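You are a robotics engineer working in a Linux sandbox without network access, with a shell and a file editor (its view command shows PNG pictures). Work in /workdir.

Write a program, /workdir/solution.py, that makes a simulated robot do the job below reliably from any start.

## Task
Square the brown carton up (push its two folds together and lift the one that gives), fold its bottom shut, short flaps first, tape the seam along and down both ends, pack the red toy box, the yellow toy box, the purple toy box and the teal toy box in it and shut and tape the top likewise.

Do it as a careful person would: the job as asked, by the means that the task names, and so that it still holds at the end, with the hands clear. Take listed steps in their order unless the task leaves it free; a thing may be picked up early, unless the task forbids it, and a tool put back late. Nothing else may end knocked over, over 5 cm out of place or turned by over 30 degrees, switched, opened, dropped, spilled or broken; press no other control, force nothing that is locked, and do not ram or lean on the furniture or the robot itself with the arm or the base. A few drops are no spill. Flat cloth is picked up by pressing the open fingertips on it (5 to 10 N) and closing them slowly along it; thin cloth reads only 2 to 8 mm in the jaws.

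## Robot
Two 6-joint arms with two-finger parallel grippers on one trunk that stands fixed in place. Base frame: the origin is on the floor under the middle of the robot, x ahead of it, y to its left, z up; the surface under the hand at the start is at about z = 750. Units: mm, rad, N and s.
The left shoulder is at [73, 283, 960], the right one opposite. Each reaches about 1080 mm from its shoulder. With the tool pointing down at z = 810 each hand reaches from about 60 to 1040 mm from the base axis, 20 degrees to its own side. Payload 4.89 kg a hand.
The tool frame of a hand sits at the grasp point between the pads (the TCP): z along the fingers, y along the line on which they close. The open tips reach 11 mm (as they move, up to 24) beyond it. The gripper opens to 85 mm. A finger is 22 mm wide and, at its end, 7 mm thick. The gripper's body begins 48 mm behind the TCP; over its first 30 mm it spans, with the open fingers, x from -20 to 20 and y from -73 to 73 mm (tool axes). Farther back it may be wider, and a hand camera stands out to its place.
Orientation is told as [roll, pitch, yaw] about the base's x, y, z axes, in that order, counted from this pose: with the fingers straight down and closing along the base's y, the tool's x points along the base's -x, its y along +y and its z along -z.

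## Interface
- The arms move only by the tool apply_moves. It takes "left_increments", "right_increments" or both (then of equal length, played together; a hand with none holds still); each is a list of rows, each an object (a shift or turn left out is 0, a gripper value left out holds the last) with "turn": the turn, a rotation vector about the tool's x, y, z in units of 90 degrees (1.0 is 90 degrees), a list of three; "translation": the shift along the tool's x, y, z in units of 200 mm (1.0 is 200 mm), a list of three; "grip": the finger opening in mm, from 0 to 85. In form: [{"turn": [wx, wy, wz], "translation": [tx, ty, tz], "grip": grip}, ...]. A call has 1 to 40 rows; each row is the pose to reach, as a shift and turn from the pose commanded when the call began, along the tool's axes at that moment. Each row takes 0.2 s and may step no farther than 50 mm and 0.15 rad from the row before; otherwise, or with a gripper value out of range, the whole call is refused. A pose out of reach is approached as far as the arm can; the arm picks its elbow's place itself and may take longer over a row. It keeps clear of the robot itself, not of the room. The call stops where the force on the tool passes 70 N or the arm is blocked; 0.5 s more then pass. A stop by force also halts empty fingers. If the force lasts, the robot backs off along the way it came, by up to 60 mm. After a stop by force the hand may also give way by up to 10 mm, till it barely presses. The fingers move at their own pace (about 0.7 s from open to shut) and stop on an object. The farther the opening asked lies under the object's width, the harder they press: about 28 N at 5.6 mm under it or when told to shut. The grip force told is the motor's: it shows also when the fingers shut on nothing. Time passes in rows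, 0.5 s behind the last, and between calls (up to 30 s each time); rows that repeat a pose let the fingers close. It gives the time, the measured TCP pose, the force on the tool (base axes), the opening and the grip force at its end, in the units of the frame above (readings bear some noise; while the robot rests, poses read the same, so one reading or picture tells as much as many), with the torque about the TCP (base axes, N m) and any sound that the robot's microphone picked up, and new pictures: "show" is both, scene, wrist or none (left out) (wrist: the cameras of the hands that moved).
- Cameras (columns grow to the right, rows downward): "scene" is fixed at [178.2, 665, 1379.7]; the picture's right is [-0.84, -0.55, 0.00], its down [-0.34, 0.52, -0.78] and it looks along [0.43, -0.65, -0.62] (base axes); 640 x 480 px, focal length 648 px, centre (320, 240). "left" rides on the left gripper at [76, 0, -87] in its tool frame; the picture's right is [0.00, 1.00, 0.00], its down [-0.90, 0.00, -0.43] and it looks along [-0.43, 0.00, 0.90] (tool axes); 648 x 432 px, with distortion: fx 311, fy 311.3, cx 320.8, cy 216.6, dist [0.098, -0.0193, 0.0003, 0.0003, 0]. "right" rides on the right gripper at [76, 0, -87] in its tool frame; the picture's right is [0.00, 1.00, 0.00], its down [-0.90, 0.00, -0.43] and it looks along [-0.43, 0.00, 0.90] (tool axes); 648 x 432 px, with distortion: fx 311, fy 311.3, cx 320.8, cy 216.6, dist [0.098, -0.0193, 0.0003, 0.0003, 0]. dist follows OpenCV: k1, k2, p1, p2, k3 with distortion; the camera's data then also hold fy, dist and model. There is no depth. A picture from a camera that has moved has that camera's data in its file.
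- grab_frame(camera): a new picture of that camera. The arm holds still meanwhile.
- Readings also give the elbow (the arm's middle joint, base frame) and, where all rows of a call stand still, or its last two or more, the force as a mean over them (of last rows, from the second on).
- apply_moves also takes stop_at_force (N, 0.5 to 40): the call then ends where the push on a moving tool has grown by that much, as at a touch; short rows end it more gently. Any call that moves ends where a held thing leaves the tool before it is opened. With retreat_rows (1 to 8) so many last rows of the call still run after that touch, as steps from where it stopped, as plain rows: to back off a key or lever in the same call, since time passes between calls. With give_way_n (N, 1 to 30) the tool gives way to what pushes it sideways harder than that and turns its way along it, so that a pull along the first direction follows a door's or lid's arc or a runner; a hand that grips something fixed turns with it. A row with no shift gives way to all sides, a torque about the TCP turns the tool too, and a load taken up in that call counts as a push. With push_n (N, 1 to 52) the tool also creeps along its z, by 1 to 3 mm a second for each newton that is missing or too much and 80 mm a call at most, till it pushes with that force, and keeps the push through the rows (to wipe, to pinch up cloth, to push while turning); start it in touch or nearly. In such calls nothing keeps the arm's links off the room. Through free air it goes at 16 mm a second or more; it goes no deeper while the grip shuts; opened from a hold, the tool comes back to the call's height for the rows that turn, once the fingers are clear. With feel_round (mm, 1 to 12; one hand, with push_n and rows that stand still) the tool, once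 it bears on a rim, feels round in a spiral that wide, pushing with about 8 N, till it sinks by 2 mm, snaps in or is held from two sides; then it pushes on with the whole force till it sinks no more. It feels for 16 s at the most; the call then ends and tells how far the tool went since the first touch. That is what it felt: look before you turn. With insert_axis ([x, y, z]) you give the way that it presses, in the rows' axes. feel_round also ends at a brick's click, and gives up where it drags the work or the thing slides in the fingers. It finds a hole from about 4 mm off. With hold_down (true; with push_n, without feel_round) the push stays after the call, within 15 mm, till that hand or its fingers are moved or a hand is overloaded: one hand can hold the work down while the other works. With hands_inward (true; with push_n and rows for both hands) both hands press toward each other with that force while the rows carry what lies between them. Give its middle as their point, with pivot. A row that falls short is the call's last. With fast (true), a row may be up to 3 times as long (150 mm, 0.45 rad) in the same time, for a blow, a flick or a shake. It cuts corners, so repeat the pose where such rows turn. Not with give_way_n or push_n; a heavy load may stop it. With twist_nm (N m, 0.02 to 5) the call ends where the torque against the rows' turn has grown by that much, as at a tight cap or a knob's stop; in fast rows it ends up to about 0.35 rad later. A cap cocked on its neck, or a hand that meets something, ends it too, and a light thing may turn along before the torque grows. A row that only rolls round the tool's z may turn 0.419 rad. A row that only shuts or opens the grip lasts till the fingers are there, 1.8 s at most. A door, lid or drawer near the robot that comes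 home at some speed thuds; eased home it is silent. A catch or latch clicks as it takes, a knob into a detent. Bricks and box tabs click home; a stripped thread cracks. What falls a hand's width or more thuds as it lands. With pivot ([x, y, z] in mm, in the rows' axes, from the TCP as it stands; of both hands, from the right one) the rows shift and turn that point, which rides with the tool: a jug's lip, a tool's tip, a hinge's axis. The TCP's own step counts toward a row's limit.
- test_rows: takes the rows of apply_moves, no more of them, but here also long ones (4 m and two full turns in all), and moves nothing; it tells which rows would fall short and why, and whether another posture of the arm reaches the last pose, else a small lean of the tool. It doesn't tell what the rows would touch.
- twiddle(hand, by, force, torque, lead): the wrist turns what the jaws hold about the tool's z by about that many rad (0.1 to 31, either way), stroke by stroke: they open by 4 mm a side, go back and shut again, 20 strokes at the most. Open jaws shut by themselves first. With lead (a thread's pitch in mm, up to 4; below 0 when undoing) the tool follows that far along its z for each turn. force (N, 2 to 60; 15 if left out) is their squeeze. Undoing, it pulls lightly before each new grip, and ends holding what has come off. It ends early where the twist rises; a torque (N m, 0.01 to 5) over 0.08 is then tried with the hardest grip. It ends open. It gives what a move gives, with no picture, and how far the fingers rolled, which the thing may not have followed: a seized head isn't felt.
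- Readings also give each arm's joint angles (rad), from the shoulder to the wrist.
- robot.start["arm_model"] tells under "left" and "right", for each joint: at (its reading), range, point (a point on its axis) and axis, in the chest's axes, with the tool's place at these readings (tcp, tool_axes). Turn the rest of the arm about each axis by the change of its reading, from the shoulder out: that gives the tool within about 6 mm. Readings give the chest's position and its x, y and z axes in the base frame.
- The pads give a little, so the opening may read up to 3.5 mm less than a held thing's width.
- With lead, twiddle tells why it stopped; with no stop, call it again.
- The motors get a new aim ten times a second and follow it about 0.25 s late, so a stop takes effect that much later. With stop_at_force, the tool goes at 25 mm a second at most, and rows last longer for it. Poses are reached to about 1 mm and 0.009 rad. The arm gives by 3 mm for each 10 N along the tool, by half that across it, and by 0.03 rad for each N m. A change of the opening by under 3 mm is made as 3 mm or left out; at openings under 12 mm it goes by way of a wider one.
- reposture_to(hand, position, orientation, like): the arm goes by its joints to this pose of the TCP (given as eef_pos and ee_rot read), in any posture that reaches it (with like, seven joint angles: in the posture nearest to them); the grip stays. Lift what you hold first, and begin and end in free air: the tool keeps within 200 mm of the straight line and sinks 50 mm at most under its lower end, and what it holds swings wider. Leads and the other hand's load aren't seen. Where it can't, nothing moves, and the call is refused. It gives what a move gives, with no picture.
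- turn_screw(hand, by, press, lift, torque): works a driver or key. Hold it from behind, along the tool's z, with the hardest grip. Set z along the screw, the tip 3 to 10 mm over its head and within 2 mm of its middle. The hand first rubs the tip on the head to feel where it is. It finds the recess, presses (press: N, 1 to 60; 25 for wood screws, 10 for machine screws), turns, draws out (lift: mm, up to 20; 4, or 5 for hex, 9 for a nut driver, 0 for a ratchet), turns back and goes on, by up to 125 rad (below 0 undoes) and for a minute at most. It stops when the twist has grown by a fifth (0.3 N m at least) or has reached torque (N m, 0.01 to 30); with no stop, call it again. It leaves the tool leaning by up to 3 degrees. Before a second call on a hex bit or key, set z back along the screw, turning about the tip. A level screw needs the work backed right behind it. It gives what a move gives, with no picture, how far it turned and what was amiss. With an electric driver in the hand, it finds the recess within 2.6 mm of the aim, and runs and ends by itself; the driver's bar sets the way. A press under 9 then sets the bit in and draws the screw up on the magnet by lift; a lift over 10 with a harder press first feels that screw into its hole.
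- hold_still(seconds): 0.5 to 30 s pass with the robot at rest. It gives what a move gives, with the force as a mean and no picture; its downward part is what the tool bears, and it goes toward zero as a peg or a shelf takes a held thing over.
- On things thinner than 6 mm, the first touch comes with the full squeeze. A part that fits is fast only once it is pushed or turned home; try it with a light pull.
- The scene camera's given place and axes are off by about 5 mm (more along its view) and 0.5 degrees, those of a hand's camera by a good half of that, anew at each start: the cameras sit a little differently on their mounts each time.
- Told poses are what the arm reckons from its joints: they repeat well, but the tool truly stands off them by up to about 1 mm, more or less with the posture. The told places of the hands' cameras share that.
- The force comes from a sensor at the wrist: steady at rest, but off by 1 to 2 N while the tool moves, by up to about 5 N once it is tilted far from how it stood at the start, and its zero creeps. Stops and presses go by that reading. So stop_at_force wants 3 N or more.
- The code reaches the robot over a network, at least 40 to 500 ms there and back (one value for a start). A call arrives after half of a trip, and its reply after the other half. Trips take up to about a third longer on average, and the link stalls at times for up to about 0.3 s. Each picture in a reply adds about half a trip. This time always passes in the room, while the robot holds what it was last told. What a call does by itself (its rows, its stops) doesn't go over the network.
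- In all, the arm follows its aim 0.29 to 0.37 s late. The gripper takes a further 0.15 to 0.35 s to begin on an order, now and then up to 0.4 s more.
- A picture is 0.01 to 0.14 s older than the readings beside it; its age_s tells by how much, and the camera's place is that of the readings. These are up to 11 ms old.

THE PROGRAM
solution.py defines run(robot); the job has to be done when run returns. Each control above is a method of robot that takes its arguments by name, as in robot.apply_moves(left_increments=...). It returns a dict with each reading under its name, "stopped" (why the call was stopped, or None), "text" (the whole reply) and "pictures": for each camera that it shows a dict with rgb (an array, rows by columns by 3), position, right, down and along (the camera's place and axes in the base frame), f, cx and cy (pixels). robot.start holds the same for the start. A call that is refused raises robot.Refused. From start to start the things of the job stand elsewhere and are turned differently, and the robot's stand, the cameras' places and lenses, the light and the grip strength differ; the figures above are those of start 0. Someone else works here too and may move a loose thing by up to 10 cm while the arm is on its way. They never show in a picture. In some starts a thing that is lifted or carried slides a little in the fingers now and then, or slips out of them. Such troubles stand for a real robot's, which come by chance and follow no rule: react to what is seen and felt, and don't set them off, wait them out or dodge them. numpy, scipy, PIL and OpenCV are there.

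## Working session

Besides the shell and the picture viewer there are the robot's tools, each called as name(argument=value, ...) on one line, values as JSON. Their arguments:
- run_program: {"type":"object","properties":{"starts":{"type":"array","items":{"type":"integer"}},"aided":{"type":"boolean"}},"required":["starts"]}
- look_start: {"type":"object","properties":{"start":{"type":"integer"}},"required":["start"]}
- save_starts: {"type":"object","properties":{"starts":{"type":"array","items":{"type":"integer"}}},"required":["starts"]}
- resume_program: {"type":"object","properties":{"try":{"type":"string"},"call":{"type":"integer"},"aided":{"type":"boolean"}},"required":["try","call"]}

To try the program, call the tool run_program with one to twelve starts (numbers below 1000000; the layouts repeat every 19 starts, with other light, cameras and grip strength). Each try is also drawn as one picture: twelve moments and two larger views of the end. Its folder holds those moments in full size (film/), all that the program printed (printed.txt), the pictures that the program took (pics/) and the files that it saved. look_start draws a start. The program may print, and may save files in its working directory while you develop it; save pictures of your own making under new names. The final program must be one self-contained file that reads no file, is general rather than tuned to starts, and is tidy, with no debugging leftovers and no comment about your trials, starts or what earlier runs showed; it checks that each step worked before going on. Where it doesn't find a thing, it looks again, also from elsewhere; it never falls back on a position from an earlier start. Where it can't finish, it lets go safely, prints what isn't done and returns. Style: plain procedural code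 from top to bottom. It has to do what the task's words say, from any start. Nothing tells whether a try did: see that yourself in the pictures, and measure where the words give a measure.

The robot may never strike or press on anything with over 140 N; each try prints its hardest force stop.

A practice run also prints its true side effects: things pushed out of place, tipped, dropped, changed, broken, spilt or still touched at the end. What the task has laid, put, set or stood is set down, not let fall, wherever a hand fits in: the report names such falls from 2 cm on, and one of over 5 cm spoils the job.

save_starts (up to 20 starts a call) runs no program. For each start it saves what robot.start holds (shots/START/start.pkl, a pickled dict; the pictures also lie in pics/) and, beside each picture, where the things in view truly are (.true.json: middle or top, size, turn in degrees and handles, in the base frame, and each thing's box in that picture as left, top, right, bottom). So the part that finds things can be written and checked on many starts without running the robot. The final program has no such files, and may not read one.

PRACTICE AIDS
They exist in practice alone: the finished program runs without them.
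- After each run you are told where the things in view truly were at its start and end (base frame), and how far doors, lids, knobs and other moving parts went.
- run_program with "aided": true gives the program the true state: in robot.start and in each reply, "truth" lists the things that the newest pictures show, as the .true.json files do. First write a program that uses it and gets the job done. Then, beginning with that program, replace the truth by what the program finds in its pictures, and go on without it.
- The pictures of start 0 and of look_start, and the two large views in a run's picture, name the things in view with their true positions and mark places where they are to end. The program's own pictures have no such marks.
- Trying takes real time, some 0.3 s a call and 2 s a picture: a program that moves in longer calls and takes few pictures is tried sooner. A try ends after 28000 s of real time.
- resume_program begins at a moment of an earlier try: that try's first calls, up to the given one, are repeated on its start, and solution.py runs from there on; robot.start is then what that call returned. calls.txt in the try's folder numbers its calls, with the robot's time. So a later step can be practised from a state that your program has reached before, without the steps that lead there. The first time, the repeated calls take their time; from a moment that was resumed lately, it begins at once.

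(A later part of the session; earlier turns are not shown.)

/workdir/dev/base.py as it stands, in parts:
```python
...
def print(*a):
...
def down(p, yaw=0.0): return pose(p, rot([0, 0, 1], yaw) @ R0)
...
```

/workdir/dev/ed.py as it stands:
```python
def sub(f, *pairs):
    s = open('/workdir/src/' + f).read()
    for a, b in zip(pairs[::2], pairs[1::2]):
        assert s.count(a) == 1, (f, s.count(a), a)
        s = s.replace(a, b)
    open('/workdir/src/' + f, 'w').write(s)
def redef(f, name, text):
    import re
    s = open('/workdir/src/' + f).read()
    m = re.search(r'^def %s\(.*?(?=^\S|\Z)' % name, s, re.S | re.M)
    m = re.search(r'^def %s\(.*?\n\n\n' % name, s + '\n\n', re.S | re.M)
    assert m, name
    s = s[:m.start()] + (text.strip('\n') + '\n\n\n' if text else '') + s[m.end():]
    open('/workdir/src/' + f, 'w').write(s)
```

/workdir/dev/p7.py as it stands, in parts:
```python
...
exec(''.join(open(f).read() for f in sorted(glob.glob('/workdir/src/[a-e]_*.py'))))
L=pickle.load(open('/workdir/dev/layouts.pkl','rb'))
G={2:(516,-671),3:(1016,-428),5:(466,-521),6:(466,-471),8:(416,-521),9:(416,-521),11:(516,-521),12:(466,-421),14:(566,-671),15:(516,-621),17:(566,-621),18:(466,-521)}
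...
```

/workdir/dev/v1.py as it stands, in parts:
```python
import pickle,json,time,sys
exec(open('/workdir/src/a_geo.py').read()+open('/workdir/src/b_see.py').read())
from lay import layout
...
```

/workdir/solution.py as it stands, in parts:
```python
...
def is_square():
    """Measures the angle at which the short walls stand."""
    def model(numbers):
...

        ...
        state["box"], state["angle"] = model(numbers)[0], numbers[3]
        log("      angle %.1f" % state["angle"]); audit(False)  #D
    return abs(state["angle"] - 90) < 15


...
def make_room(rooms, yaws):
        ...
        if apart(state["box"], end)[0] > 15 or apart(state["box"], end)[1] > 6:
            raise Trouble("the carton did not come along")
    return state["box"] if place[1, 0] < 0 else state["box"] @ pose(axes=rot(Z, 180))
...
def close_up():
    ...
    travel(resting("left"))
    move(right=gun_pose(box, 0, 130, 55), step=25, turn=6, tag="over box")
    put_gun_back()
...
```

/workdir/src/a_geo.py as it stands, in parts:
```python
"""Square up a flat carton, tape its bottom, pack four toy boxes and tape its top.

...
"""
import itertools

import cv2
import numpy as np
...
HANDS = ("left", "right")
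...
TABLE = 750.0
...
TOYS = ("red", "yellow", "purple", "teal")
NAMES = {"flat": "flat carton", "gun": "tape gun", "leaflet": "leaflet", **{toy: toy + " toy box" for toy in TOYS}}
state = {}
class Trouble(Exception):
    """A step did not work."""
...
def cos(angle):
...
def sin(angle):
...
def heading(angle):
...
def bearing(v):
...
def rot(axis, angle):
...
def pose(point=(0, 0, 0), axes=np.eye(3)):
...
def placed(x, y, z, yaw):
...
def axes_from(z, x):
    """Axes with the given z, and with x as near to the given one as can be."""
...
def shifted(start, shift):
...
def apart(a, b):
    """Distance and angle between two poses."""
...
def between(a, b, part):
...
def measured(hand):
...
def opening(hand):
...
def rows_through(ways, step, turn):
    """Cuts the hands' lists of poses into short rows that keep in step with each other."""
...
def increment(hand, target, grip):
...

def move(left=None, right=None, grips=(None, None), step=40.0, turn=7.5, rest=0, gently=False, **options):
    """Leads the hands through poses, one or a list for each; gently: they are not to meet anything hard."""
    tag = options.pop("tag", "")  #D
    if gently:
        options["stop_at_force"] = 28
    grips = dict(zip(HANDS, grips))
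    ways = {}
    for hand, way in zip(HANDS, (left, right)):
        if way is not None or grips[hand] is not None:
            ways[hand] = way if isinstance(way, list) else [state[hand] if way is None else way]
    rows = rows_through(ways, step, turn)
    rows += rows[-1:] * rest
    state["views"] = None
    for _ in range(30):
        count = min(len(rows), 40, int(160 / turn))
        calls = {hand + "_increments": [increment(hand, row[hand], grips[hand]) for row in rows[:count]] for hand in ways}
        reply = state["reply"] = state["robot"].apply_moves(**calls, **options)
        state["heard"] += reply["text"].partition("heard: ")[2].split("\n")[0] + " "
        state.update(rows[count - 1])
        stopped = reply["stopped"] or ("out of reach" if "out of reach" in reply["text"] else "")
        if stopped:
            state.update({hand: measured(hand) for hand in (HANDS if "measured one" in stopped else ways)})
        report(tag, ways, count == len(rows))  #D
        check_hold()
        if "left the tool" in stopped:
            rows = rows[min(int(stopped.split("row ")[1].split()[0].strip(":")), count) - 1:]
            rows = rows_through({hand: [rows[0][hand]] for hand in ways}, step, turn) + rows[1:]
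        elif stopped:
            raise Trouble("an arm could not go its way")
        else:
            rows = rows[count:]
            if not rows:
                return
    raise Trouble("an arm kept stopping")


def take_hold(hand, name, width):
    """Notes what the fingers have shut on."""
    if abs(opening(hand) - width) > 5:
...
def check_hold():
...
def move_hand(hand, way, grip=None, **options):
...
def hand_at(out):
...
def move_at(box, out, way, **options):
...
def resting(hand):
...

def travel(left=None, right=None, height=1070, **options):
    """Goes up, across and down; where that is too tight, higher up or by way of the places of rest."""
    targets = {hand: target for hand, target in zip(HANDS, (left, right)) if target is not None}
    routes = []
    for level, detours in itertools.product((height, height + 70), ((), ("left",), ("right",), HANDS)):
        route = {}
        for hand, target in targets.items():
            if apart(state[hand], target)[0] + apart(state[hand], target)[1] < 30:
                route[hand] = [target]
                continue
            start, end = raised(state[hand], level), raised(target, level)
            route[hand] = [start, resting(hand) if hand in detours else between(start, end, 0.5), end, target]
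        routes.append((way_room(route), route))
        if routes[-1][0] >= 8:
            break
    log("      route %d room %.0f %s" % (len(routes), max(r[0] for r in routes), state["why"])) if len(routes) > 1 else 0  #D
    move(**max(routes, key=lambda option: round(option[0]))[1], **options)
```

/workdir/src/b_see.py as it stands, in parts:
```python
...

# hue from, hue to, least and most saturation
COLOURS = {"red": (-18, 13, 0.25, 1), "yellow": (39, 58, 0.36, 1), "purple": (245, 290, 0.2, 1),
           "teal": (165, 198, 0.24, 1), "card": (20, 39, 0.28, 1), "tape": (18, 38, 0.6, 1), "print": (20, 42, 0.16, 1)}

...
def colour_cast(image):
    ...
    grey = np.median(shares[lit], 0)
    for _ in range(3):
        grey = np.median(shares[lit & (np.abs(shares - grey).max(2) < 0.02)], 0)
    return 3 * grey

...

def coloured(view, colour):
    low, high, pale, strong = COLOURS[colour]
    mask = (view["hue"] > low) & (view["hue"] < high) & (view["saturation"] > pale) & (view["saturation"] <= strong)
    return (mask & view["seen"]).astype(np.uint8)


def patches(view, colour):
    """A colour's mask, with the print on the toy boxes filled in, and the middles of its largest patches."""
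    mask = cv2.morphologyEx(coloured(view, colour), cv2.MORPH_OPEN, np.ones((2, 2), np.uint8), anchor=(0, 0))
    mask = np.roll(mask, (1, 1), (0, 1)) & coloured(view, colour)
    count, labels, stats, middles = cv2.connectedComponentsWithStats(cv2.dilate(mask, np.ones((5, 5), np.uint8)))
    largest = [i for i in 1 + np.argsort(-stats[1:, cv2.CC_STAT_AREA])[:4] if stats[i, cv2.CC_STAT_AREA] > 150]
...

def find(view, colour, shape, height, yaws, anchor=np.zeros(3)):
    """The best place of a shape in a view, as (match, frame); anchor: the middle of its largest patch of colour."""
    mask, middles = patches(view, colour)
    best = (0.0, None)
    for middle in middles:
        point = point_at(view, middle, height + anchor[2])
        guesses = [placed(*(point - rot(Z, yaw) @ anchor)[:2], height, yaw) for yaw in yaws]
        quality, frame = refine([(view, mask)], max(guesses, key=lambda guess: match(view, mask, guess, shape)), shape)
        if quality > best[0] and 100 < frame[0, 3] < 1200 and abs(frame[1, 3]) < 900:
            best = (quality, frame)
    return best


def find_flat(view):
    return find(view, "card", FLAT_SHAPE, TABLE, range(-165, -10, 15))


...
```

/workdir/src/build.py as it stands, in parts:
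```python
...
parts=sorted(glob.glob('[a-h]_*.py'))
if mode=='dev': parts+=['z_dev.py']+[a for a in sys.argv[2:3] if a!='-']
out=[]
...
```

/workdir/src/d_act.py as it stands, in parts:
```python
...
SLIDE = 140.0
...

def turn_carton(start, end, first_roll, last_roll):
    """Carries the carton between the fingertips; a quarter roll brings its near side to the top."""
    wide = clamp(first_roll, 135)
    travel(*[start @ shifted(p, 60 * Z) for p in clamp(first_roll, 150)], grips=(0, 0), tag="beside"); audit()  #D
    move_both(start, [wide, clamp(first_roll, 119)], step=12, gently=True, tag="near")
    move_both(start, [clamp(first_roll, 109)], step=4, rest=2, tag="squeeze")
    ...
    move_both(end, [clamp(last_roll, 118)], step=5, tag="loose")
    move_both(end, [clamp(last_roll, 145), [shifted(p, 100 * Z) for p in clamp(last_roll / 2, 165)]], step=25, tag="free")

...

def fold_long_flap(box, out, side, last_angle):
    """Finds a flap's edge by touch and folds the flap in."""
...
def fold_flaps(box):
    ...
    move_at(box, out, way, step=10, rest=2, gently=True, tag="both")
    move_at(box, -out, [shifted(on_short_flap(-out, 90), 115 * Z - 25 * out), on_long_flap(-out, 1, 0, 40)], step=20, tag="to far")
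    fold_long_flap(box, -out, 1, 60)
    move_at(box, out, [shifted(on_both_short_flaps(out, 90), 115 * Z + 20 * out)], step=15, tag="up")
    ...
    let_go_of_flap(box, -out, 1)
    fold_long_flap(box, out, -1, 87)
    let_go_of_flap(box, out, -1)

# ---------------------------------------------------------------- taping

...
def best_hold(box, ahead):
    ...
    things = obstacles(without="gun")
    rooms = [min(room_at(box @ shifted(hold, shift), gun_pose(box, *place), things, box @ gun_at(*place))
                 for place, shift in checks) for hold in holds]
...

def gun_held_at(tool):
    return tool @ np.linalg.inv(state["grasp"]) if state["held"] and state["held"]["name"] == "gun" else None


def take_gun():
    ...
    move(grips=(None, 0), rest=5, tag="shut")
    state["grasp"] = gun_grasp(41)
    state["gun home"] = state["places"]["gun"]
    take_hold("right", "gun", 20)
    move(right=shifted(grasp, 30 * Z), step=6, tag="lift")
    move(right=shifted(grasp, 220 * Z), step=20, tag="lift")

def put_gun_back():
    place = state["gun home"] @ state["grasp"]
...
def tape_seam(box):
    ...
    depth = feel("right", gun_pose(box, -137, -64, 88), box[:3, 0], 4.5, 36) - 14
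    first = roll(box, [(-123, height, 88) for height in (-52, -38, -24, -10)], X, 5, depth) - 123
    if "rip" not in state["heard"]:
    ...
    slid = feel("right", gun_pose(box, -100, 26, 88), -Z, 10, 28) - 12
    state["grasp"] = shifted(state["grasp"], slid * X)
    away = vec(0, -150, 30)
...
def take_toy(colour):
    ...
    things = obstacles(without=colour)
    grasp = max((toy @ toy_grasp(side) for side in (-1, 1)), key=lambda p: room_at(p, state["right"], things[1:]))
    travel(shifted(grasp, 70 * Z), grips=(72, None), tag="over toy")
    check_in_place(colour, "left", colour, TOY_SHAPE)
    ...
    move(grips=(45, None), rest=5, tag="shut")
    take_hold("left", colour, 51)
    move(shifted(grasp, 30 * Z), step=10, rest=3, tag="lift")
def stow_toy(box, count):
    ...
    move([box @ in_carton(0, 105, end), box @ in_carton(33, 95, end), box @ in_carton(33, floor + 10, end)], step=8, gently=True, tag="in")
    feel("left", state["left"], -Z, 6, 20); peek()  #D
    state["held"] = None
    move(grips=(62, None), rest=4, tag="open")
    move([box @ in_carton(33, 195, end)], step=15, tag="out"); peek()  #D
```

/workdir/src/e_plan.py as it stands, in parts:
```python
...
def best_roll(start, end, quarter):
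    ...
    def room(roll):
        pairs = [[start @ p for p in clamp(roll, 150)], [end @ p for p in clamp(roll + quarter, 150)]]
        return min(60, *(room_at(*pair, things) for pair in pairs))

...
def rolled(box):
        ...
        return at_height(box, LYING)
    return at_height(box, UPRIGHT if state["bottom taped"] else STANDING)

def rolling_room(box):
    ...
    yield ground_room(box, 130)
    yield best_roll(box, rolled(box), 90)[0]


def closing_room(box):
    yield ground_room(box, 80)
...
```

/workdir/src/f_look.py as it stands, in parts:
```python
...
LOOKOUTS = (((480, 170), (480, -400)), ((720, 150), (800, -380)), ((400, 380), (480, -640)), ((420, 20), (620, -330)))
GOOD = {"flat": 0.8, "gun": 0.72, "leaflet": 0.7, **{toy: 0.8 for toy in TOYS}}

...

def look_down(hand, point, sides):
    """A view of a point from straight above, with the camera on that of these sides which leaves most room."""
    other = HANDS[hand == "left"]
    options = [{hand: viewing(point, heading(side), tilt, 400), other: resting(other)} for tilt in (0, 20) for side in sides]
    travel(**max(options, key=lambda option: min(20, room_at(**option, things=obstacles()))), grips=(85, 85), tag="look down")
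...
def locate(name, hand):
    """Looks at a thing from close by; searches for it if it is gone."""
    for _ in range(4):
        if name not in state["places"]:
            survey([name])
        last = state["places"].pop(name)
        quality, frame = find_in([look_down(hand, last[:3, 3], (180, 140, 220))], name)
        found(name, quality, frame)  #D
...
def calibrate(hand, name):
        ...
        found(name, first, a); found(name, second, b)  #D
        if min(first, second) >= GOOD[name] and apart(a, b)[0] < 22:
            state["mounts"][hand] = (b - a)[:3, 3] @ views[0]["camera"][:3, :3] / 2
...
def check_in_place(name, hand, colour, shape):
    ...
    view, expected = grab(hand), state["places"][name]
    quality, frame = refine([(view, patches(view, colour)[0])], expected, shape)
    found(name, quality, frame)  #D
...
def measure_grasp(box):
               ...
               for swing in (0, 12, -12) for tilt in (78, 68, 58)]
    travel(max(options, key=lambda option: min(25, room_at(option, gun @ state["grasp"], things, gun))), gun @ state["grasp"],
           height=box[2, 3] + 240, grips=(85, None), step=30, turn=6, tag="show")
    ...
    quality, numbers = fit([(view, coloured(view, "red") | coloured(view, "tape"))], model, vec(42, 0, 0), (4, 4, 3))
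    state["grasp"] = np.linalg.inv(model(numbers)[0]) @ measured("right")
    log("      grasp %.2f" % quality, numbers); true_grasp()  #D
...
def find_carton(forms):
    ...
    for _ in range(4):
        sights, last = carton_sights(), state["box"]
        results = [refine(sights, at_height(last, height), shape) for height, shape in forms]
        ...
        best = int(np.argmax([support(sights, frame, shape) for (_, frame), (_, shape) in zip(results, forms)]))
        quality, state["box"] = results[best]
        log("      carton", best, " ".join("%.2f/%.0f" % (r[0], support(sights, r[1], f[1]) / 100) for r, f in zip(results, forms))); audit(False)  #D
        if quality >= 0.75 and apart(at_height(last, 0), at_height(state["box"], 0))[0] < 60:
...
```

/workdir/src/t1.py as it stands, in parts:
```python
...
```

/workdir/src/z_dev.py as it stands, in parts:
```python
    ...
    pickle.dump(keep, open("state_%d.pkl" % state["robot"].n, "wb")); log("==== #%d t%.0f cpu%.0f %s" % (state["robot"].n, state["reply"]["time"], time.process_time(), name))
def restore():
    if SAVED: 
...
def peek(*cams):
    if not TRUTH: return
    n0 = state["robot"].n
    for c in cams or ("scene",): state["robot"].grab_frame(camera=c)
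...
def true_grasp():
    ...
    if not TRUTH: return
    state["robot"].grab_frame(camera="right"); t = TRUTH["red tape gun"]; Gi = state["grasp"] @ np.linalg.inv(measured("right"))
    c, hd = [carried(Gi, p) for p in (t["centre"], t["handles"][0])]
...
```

View /workdir/view/m1.png

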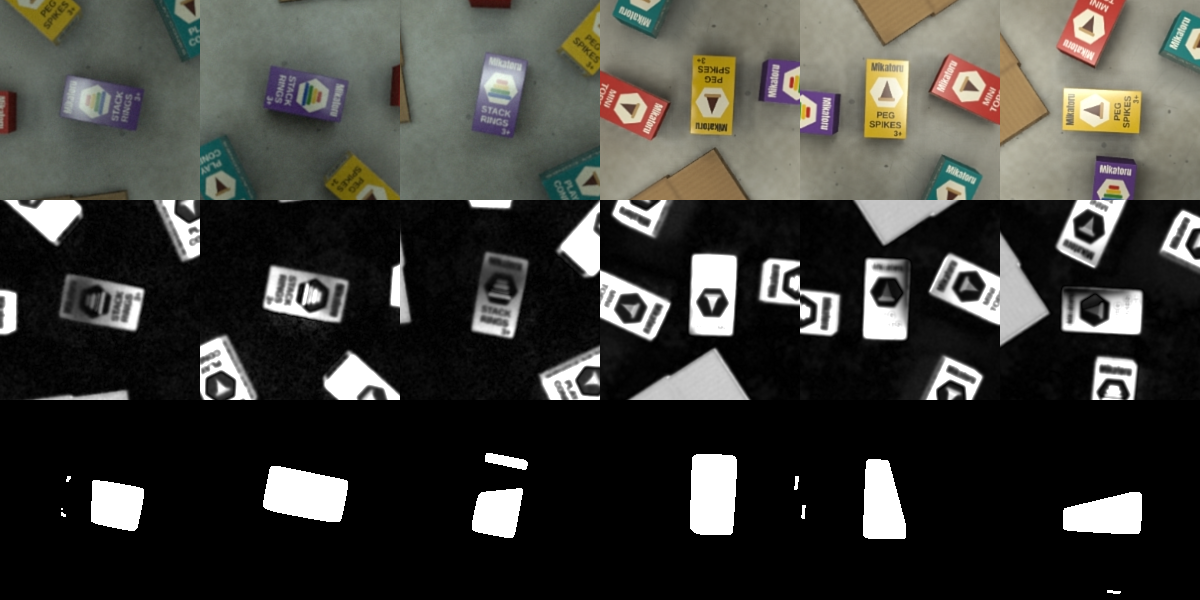

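```bash
cd /workdir/src; python3 - <<'E'
import sys; sys.path.insert(0,'/workdir/dev')
from ed import *
sub('b_see.py','''def coloured(view, colour):
    low, high, pale, strong = COLOURS[colour]
    mask = (view["hue"] > low) & (view["hue"] < high) & (view["saturation"] > pale) & (view["saturation"] <= strong)
    return (mask & view["seen"]).astype(np.uint8)''','''def coloured(view, colour, glare=False):
    """A colour's mask; glare: what is washed out by the light counts too."""
    low, high, pale = COLOURS[colour]
    mask = (view["hue"] > low) & (view["hue"] < high) & (view["saturation"] > pale * (0.42 if glare else 1))
    return (mask & view["seen"]).astype(np.uint8)''',
'''# hue from, hue to, least and most saturation
COLOURS = {"red": (-18, 13, 0.25, 1), "yellow": (39, 58, 0.36, 1), "purple": (245, 290, 0.2, 1),
           "teal": (165, 198, 0.24, 1), "card": (20, 39, 0.28, 1), "tape": (18, 38, 0.6, 1), "print": (20, 42, 0.16, 1)}''',
'''# hue from, hue to, least saturation
COLOURS = {"red": (-18, 13, 0.25), "yellow": (39, 60, 0.36), "purple": (245, 290, 0.2), "teal": (165, 198, 0.24),
           "card": (20, 39, 0.28), "tape": (18, 38, 0.6), "print": (20, 42, 0.16)}''',
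'def patches(view, colour):','def patches(view, colour, glare):',
'''    mask = cv2.morphologyEx(coloured(view, colour), cv2.MORPH_OPEN, np.ones((2, 2), np.uint8), anchor=(0, 0))
    mask = np.roll(mask, (1, 1), (0, 1)) & coloured(view, colour)
''','''    mask = coloured(view, colour, glare)
    mask &= cv2.dilate(cv2.erode(mask, np.ones((2, 2), np.uint8)), np.ones((3, 3), np.uint8))
''')
redef('b_see.py','find','''
def find(view, colour, shape, height, yaws, anchor=np.zeros(3)):
    """The best place of a shape in a view, as (match, frame); anchor: the middle of its largest patch of colour."""
    best = (0.0, None)
    for glare in (False, True):
        mask, middles = patches(view, colour, glare)
        for middle in middles:
            point = point_at(view, middle, height + anchor[2])
            guesses = [placed(*(point - rot(Z, yaw) @ anchor)[:2], height, yaw) for yaw in yaws]
            quality, frame = refine([(view, mask)], max(guesses, key=lambda guess: match(view, mask, guess, shape)), shape)
            if quality > best[0] and 100 < frame[0, 3] < 1200 and abs(frame[1, 3]) < 900:
                best = (quality, frame)
        if best[0] > 0.94:
            break
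    return best
''')
redef('a_geo.py','move','''
def move(left=None, right=None, grips=(None, None), step=40.0, turn=7.5, rest=0, gently=False, **options):
    """Leads the hands through poses, one or a list for each; gently: they are not to meet anything hard."""
    tag = options.pop("tag", "")  #D
    if gently:
        options["stop_at_force"] = 28
    grips = dict(zip(HANDS, grips))
    ways = {}
    for hand, way in zip(HANDS, (left, right)):
        if way is not None or grips[hand] is not None:
            ways[hand] = way if isinstance(way, list) else [state[hand] if way is None else way]
    rows = rows_through(ways, step, turn)
    rows += rows[-1:] * rest
    state["views"] = None
    for _ in range(40):
        count = min(len(rows), 40, int(160 / turn))
        calls = {hand + "_increments": [increment(hand, row[hand], grips[hand]) for row in rows[:count]] for hand in ways}
        reply = state["reply"] = state["robot"].apply_moves(**calls, **options)
        state["heard"] += reply["text"].partition("heard: ")[2].split("\\n")[0] + " "
        state.update(rows[count - 1])
        stopped = reply["stopped"] or reply["text"].partition("out of reach")[2]
        if stopped:
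            count = min(count, int((re.findall(r"row (\\d+)", stopped) or [count])[0]))
            state.update({hand: measured(hand) for hand in (HANDS if "measured one" in stopped else ways)})
        report(tag, ways, count == len(rows))  #D
        check_hold()
        short_by = max(apart(state[hand], rows[count - 1][hand])[0] for hand in ways)
        if "left the tool" in stopped:
            count -= 1
        elif reply["stopped"] or short_by > 15:
            raise Trouble("an arm could not go its way")
        rows = rows[count:]
        if not rows:
            return
        rows = rows_through({hand: [rows[0][hand]] for hand in ways}, step, turn) + rows[1:]
    raise Trouble("an arm kept stopping")
''')
sub('a_geo.py','import itertools\n','import itertools\nimport re\n')
redef('a_geo.py','take_hold','''
def take_hold(hand, name, width, grasp):
    """Notes what the fingers have shut on; grasp: the tool in the thing's frame."""
    if abs(opening(hand) - width) > 5:
        move_hand(hand, None, grip=width + 25, rest=3, tag="missed")
        raise Trouble("the fingers missed the %s" % NAMES[name])
    state["held"] = {"hand": hand, "name": name, "width": width, "grasp": grasp, "from": state["places"].pop(name)}
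''')
redef('a_geo.py','raised','''
def raised(target, height, upright=False):
    axes = axes_from(-Z, target[:3, 0]) if upright else target[:3, :3]
    return pose(target[:3, 3] + Z * max(0, height - target[2, 3]), axes)
''')
redef('a_geo.py','travel','''
def travel(left=None, right=None, height=1070, **options):
    """Goes up, across and down; where that is too tight, by way of the places of rest, upright or higher."""
    targets = {hand: target for hand, target in zip(HANDS, (left, right)) if target is not None}
    routes = []
    for level, upright, detours in itertools.product((height, height + 70), (False, True), ((), ("left",), ("right",), HANDS)):
        route = {}
        for hand, target in targets.items():
            start, end = raised(state[hand], level, upright), raised(target, level, upright)
            middle = resting(hand) if hand in detours else between(start, end, 0.5)
            route[hand] = [target] if sum(apart(state[hand], target)) < 30 else [start, middle, end, target]
        routes.append((way_room(route), route))
        if routes[-1][0] >= 8:
            break
    log("      route %d room %.0f %s" % (len(routes), max(r[0] for r in routes), state["why"])) if len(routes) > 1 else 0  #D
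    move(**max(routes, key=lambda option: round(option[0]))[1], **options)
''')
sub('d_act.py','''    wide = clamp(first_roll, 135)
    travel(*[start @ shifted(p, 60 * Z) for p in clamp(first_roll, 150)], grips''','''    travel(*[start @ p for p in beside(first_roll)], grips''',
'[wide, clamp(first_roll, 119)]','[clamp(first_roll, 135), clamp(first_roll, 119)]',
'''[clamp(last_roll, 145), [shifted(p, 100 * Z) for p in clamp(last_roll / 2, 165)]]''','''[clamp(last_roll, 135), beside(last_roll)]''',
'''def turn_carton(''','''def beside(roll):
    return [shifted(p, 50 * Z) for p in clamp(roll, 148)]


def turn_carton(''',
'115 * Z - 25 * out','115 * Z - 50 * out',
'''    state["grasp"] = shifted(state["grasp"], slid * X)''','''    state["held"]["grasp"] = shifted(gun_hold(), slid * X)''',
'''    first = roll(box, [(-123, height, 88) for height in (-52, -38, -24, -10)], X, 5, depth) - 123''','''    first = roll(box, [(-123, height, 88) for height in (-52, -38, -24, -10)], X, 5.3, depth) - 123''')
redef('d_act.py','gun_pose','''
def holds_gun():
    return state["held"] is not None and state["held"]["name"] == "gun"


def gun_hold():
    return state["held"]["grasp"] if holds_gun() else gun_grasp(42)


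def gun_pose(box, *place):
    return box @ gun_at(*place) @ gun_hold()
''')
redef('d_act.py','gun_held_at','''
def gun_held_at(tool):
    return tool @ np.linalg.inv(gun_hold()) if holds_gun() else None
''')
sub('d_act.py','''    state["grasp"] = gun_grasp(41)
    state["gun home"] = state["places"]["gun"]
    take_hold("right", "gun", 20)
''','''    take_hold("right", "gun", 21, gun_grasp(42))
    state["held"]["from"] = state.setdefault("gun's place", state["held"]["from"])
''','''    grasp = max((toy @ toy_grasp(side) for side in (-1, 1)), key=lambda p: room_at(p, state["right"], things[1:]))
''','''    side = max((-1, 1), key=lambda side: room_at(toy @ toy_grasp(side), state["right"], things[1:]))
    grasp = toy @ toy_grasp(side)
''','take_hold("left", colour, 51)','take_hold("left", colour, 51, toy_grasp(side))','''; peek()  #D
    state["held"] = None''','''
    state["held"] = None''','''tag="out"); peek()  #D''','''tag="out")''')
redef('d_act.py','put_gun_back','''
def put_back():
    """Sets what is held down where it was taken from."""
    held = state["held"]
    hand, place = held["hand"], held["from"] @ held["grasp"]
    travel(**{HANDS[hand == "left"]: resting(HANDS[hand == "left"])}, tag="other away")
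    travel(**{hand: shifted(place, 60 * Z)}, height=1130, step=25, turn=6, tag="over place"); true_grasp()  #D
    feel(hand, shifted(place, 18 * Z), -Z, 7, 36)
    state["held"], state["places"][held["name"]] = None, held["from"]
    move_hand(hand, None, grip=held["width"] + 25, rest=4, tag="open")
    move_hand(hand, shifted(state[hand], 120 * Z), step=20, tag="up")
''')
redef('d_act.py','fold_long_flap','''
def fold_long_flap(box, out, side, first_angle, last_angle):
    """Finds a flap's edge by touch and folds the flap in."""
    above = 9 - feel(hand_at(out), box @ on_long_flap(out, side, first_angle, 9), -Z, 6, 19)
    way = [on_long_flap(out, side, a, np.interp(a, (20, 60), (above, 0))) for a in np.linspace(first_angle, last_angle, 14)]
    move_at(box, out, way, step=7, rest=2, gently=True, tag="fold")
''')
sub('d_act.py','fold_long_flap(box, -out, 1, 60)','fold_long_flap(box, -out, 1, 0, 60)','fold_long_flap(box, out, -1, 87)','fold_long_flap(box, out, -1, 0, 87)',
'''# ---------------------------------------------------------------- taping''','''def fold_last_flap(box, side, angle):
    """Folds one long flap in while the other keeps the short ones down."""
    out = -side * near_end(box)
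    travel(**{hand_at(out): box @ on_long_flap(out, side, angle, 40), hand_at(-out): resting(hand_at(-out))}, grips=(0, 0), tag="to flap")
    fold_long_flap(box, out, side, angle, 87)
    let_go_of_flap(box, out, side)


# ---------------------------------------------------------------- taping''')
sub('e_plan.py','''[[start @ p for p in clamp(roll, 150)], [end @ p for p in clamp(roll + quarter, 150)]]''',
'''[[box @ p for p in pair] for box, angle in ((start, roll), (end, roll + quarter)) for pair in (clamp(angle, 135), beside(angle))]''',
'''        return min(60, *(room_at(*pair, things) for pair in pairs))''','''        return least((room_at(*pair, things) for pair in pairs), -20)''',
'''    yield best_roll(box, rolled(box), 90)[0]
''','''    yield best_roll(box, rolled(box), 90)[0]
    if box[2, 3] == STANDING:
        yield best_roll(rolled(box), rolled(rolled(box)), 90)[0]
''','if state["bottom taped"] else','if STANDING in state["taped"] else')
sub('f_look.py','''def look_down(hand, point, sides):
    """A view of a point from straight above, with the camera on that of these sides which leaves most room."""''','''def look_down(hand, point, sides, tilt):
    """A view of a point from above, with the camera on the first of these sides that leaves room."""''',
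'''viewing(point, heading(side), tilt, 400), other: resting(other)} for tilt in (0, 20) for side in sides]''','''viewing(point, heading(side), tilt, 400), other: resting(other)} for side in sides]''',
'''    for _ in range(4):
        if name not in state["places"]:''','''    for tilt, side in ((12, 180), (12, 180), (28, 140), (28, 220), (38, 180)):
        if name not in state["places"]:''','last[:3, 3], (180, 140, 220))','last[:3, 3], (side, side - 40, side + 40), tilt)',
'''    for _ in range(3):
        point = state["places"][name][:3, 3]
        views = [look_down(hand, point, [side]) for side in (90, 270)]''','''    for tilt in (0, 15, 25):
        point = state["places"][name][:3, 3]
        views = [look_down(hand, point, [side], tilt) for side in (90, 270)]''',
'if min(first, second) >= GOOD[name] and','if min(first, second) >= 0.88 and',
'''    quality, frame = refine([(view, patches(view, colour)[0])], expected, shape)''','''    results = [refine([(view, patches(view, colour, glare)[0])], expected, shape) for glare in (False, True)]
    quality, frame = max(results, key=lambda result: result[0])''',
'gun @ state["grasp"], things, gun))), gun @ state["grasp"],','gun @ gun_hold(), things, gun))), gun @ gun_hold(),',
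'    state["grasp"] = np.linalg.inv(model','    state["held"]["grasp"] = np.linalg.inv(model',
'**{toy: 0.8 for toy in TOYS}','**{toy: 0.85 for toy in TOYS}')
sub('z_dev.py','Gi = state["grasp"] @','Gi = gun_hold() @','''    if not TRUTH: return
    state["robot"].grab_frame(camera="right")''','''    if not TRUTH or not holds_gun(): return
    state["robot"].grab_frame(camera="right")''',
'def restore():','''def keep(name, *data):
    pickle.dump((state["casts"], state["mounts"], data), open("%s_%d.pkl" % (name, state["robot"].n), "wb"))
def restore():''')
E
cat > g_job.py <<'E'
# ---------------------------------------------------------------- the steps and their checks

def get_to_know_the_table():
    survey(NAMES)
    for hand, middle in zip(HANDS, ((450, 150), (480, -100))):
        calibrate(hand, min(TOYS, key=lambda toy: np.linalg.norm(state["places"][toy][:2, 3] - middle)))
    state["table"] = known_table()
    state["box"] = state["places"].pop("flat")
    state["centre"] = state["box"][:2, 3]


def knows_the_table():
    return "box" in state


def tube_form(angle):
    return (TABLE, FLAT_SHAPE) if angle < 8 else (TABLE + 1 + 77 * sin(angle), tube_shape(angle))


def is_square():
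    """Measures the angle at which the short walls stand."""
    def model(numbers):
        height, shape = tube_form(max(8, numbers[3]))
        return placed(*numbers[:2], height, numbers[2]), shape

    angles = (0, 30, 60, 90, 120)
    state["angle"] = angles[find_carton([tube_form(angle) for angle in angles])]
    if state["angle"]:
        box = state["box"]
        numbers = fit(carton_sights(), model, np.r_[box[:2, 3], bearing(box[:3, 0]), state["angle"]], (8, 8, 3, 10))[1]
        state["box"], state["angle"] = model(numbers)[0], numbers[3]
        log("      angle %.1f" % state["angle"]); audit(False)  #D
    if abs(state["angle"] - 90) > 15:
        return False
    state["box"] = at_height(state["box"], LYING)
    return True


def square_up():
    angle, box = state["angle"], facing(state["box"])
    fold = at_height(box, TABLE) @ pose(-(110 + 75 * cos(angle)) * X)
    if angle < 8:
        pop_open(fold)
    else:
        bend_square(fold, angle)
        state["box"] = box @ pose((SLIDE - 75 * cos(angle)) * X)


def shape_at(height):
    """The squared carton's shape when its middle is at this height."""
    if height != LYING:
        return carton_shape(*state["lids"][height], height == STANDING)
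    if STANDING in state["taped"]:
        return [part @ rot(X, 90).T for part in carton_shape(0, 0, 0, False)]
    return tube_shape(state["angle"])


def look_again(*other_heights):
    find_carton([(height, shape_at(height)) for height in (state["box"][2, 3],) + other_heights])


def make_room(rooms, yaws):
    """Carries the carton to a place with room for the next step, if need be; tells its frame for that step."""
    look_again()
    place = best_place(rooms, yaws)
    start, end = state["box"], facing(place)
    if sum(apart(start, end)) > 1:
        roll = best_roll(start, end, 0)[1]
        turn_carton(start, end, roll, roll)
        state["box"] = end
        look_again()
        if apart(state["box"], end)[0] > 15 or apart(state["box"], end)[1] > 6:
            raise Trouble("the carton did not come along")
    return state["box"] @ pose(axes=rot(Z, 0 if place[1, 0] < 0 else 180))


def stands(height):
    if state["box"][2, 3] != height:
        look_again(rolled(state["box"])[2, 3])
    return state["box"][2, 3] == height


def roll_over():
    box = facing(make_room(rolling_room, (-90, -80, -100, -70, -110, -55, -40)))
    roll = best_roll(box, rolled(box), 90)[1]
    turn_carton(box, rolled(box), roll, roll + 90)


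def is_folded():
    """Measures the angles of the long flaps."""
    def model(numbers):
        return placed(*numbers[:2], height, numbers[2]), carton_shape(short, *np.clip(numbers[3:], 0, 90), height == STANDING)

    height = state["box"][2, 3]
    lids = [(0, 0, 0), (86, 43, 43), (86, 0, 43), (86, 43, 0), (90, 90, 90)]
    short, *angles = lids[find_carton([(height, carton_shape(*lid, height == STANDING)) for lid in lids])]
    box = state["box"]
    numbers = fit(carton_sights(), model, np.r_[box[:2, 3], bearing(box[:3, 0]), angles], (3, 3, 1, 8, 8))[1]
    state["box"], state["lids"][height] = model(numbers)[0], (short, *np.clip(numbers[3:], 0, 90))
    log("      lid", short, numbers[3:]); audit(False)  #D
    return min(numbers[3:]) > 24


def closing_place():
    return make_room(closing_room, (-130, -120, -140, -110, 150, 135, 165))


def fold_shut():
    box = facing(closing_place())
    _, far, near = state["lids"][box[2, 3]]
    if max(far, near) <= 24:
        fold_flaps(box)
    else:
        fold_last_flap(box, 1 if far < near else -1, min(far, near))


def is_taped():
    height = state["box"][2, 3]
    if not is_folded():
        return False
    keep("tape", state["box"], state["lids"][height], state["views"])  #D
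    if min(state["lids"][height]) > 75:
        state["taped"].add(height)
    return height in state["taped"]


def tape():
    if min(state["lids"][state["box"][2, 3]]) <= 24:
        return fold_shut()
    box = closing_place()
    take_gun()
    measure_grasp(box)
    tape_seam(box)
    travel(resting("left"))
    move(right=gun_pose(box, 0, 130, 55), step=25, turn=6, tag="over box")
    put_back()


def gun_is_back():
    if "gun's place" in state:
        distance, angle = apart(locate("gun", "right"), state["gun's place"])
        if distance < 30 and angle < 18:
            del state["gun's place"]
    return "gun's place" not in state


def fetch_gun():
    take_gun()
    put_back()


def is_packed(colour):
    if colour in state["places"]:
        return False
    box = state["box"]
    view = look_down("left", box[:3, 3], (180, 140, 220), 0)
    inside = outline(view, box, [block((-108, -73, 50), (108, 73, 50))], (0, 0), view["seen"].shape[::-1]) > 127
    keep("pack", colour, box, view); log("      inside", (inside & patches(view, colour, False)[0]).sum())  #D
    return (inside & patches(view, colour, False)[0]).sum() > 1200


def pack(colour):
    box = facing(make_room(packing_room, (-90, -110, -130, -70)))
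    take_toy(colour)
    stow_toy(box, TOYS.index(colour))


def back_off():
    """Draws both hands back, sets down what they hold and takes them clear."""
    for hand in HANDS[::-1]:
        attempt(move_hand, hand, state[hand] @ pose(-45 * Z), step=15)
    if state["held"]:
        attempt(put_back)
    attempt(travel, resting("left"), resting("right"))


def attempt(action, *arguments, **options):
    try:
        action(*arguments, **options)
    except (Trouble, state["robot"].Refused) as trouble:
        print("Trouble:", trouble)
        log("TROUBLE in back off", trouble)  #D


def until(check, action):
    """Acts till the check holds; tells whether it does."""
    for tries_left in range(6, -1, -1):
        try:
            if check():
                return True
            if tries_left:
                action()
        except (Trouble, state["robot"].Refused) as trouble:
            print("Trouble:", trouble)
            log("TROUBLE", trouble); peek("scene", "left", "right")  #D
            back_off()
    return False


def run(robot):
    robot = Counted(robot)  #D
    state.clear()
    state.update(robot=robot, reply=robot.start, heard="", held=None, views=None, casts={}, mounts={}, places={},
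                 lids={STANDING: (0, 0, 0), UPRIGHT: (0, 0, 0)}, taped=set())
    state.update({hand: measured(hand) for hand in HANDS})
    restore()  #D
    steps = [("find the things on the table", knows_the_table, get_to_know_the_table),
             ("square the carton up", is_square, square_up),
             ("stand it bottom up", partial(stands, STANDING), roll_over),
             ("fold its bottom shut", is_folded, fold_shut),
             ("tape its bottom", is_taped, tape),
             ("put the tape gun back", gun_is_back, fetch_gun),
             ("turn the carton over", partial(stands, UPRIGHT), roll_over),
             *[("pack the " + NAMES[toy], partial(is_packed, toy), partial(pack, toy)) for toy in TOYS],
             ("fold its top shut", is_folded, fold_shut),
             ("tape its top", is_taped, tape),
             ("put the tape gun back", gun_is_back, fetch_gun)]
    steps = steps[state.get("step", 0):]; first = state.get("step", 0)  #D
    for number, (name, check, action) in enumerate(steps):
        if not until(check, action):
            print("Not done:", "; ".join(step[0] for step in steps[number:]))
            log("FAILED", name)  #D
            break
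        print("Done:", name)
        state["step"] = first + number + 1; mark(name)  #D
    attempt(travel, resting("left"), resting("right"))
E
python3 - <<'E'
import sys; sys.path.insert(0,'/workdir/dev')
from ed import *
sub('a_geo.py','import re\n','import re\nfrom functools import partial\n')
sub('f_look.py','''        quality, state["box"] = results[best]
''','''        quality, state["box"] = results[best][0], facing(results[best][1])
''','sights, last = carton_sights(), state["box"]','sights, last = carton_sights(), facing(state["box"])')
E
rm t1.py; python3 build.py dev -
```

```text
ok 1451
```

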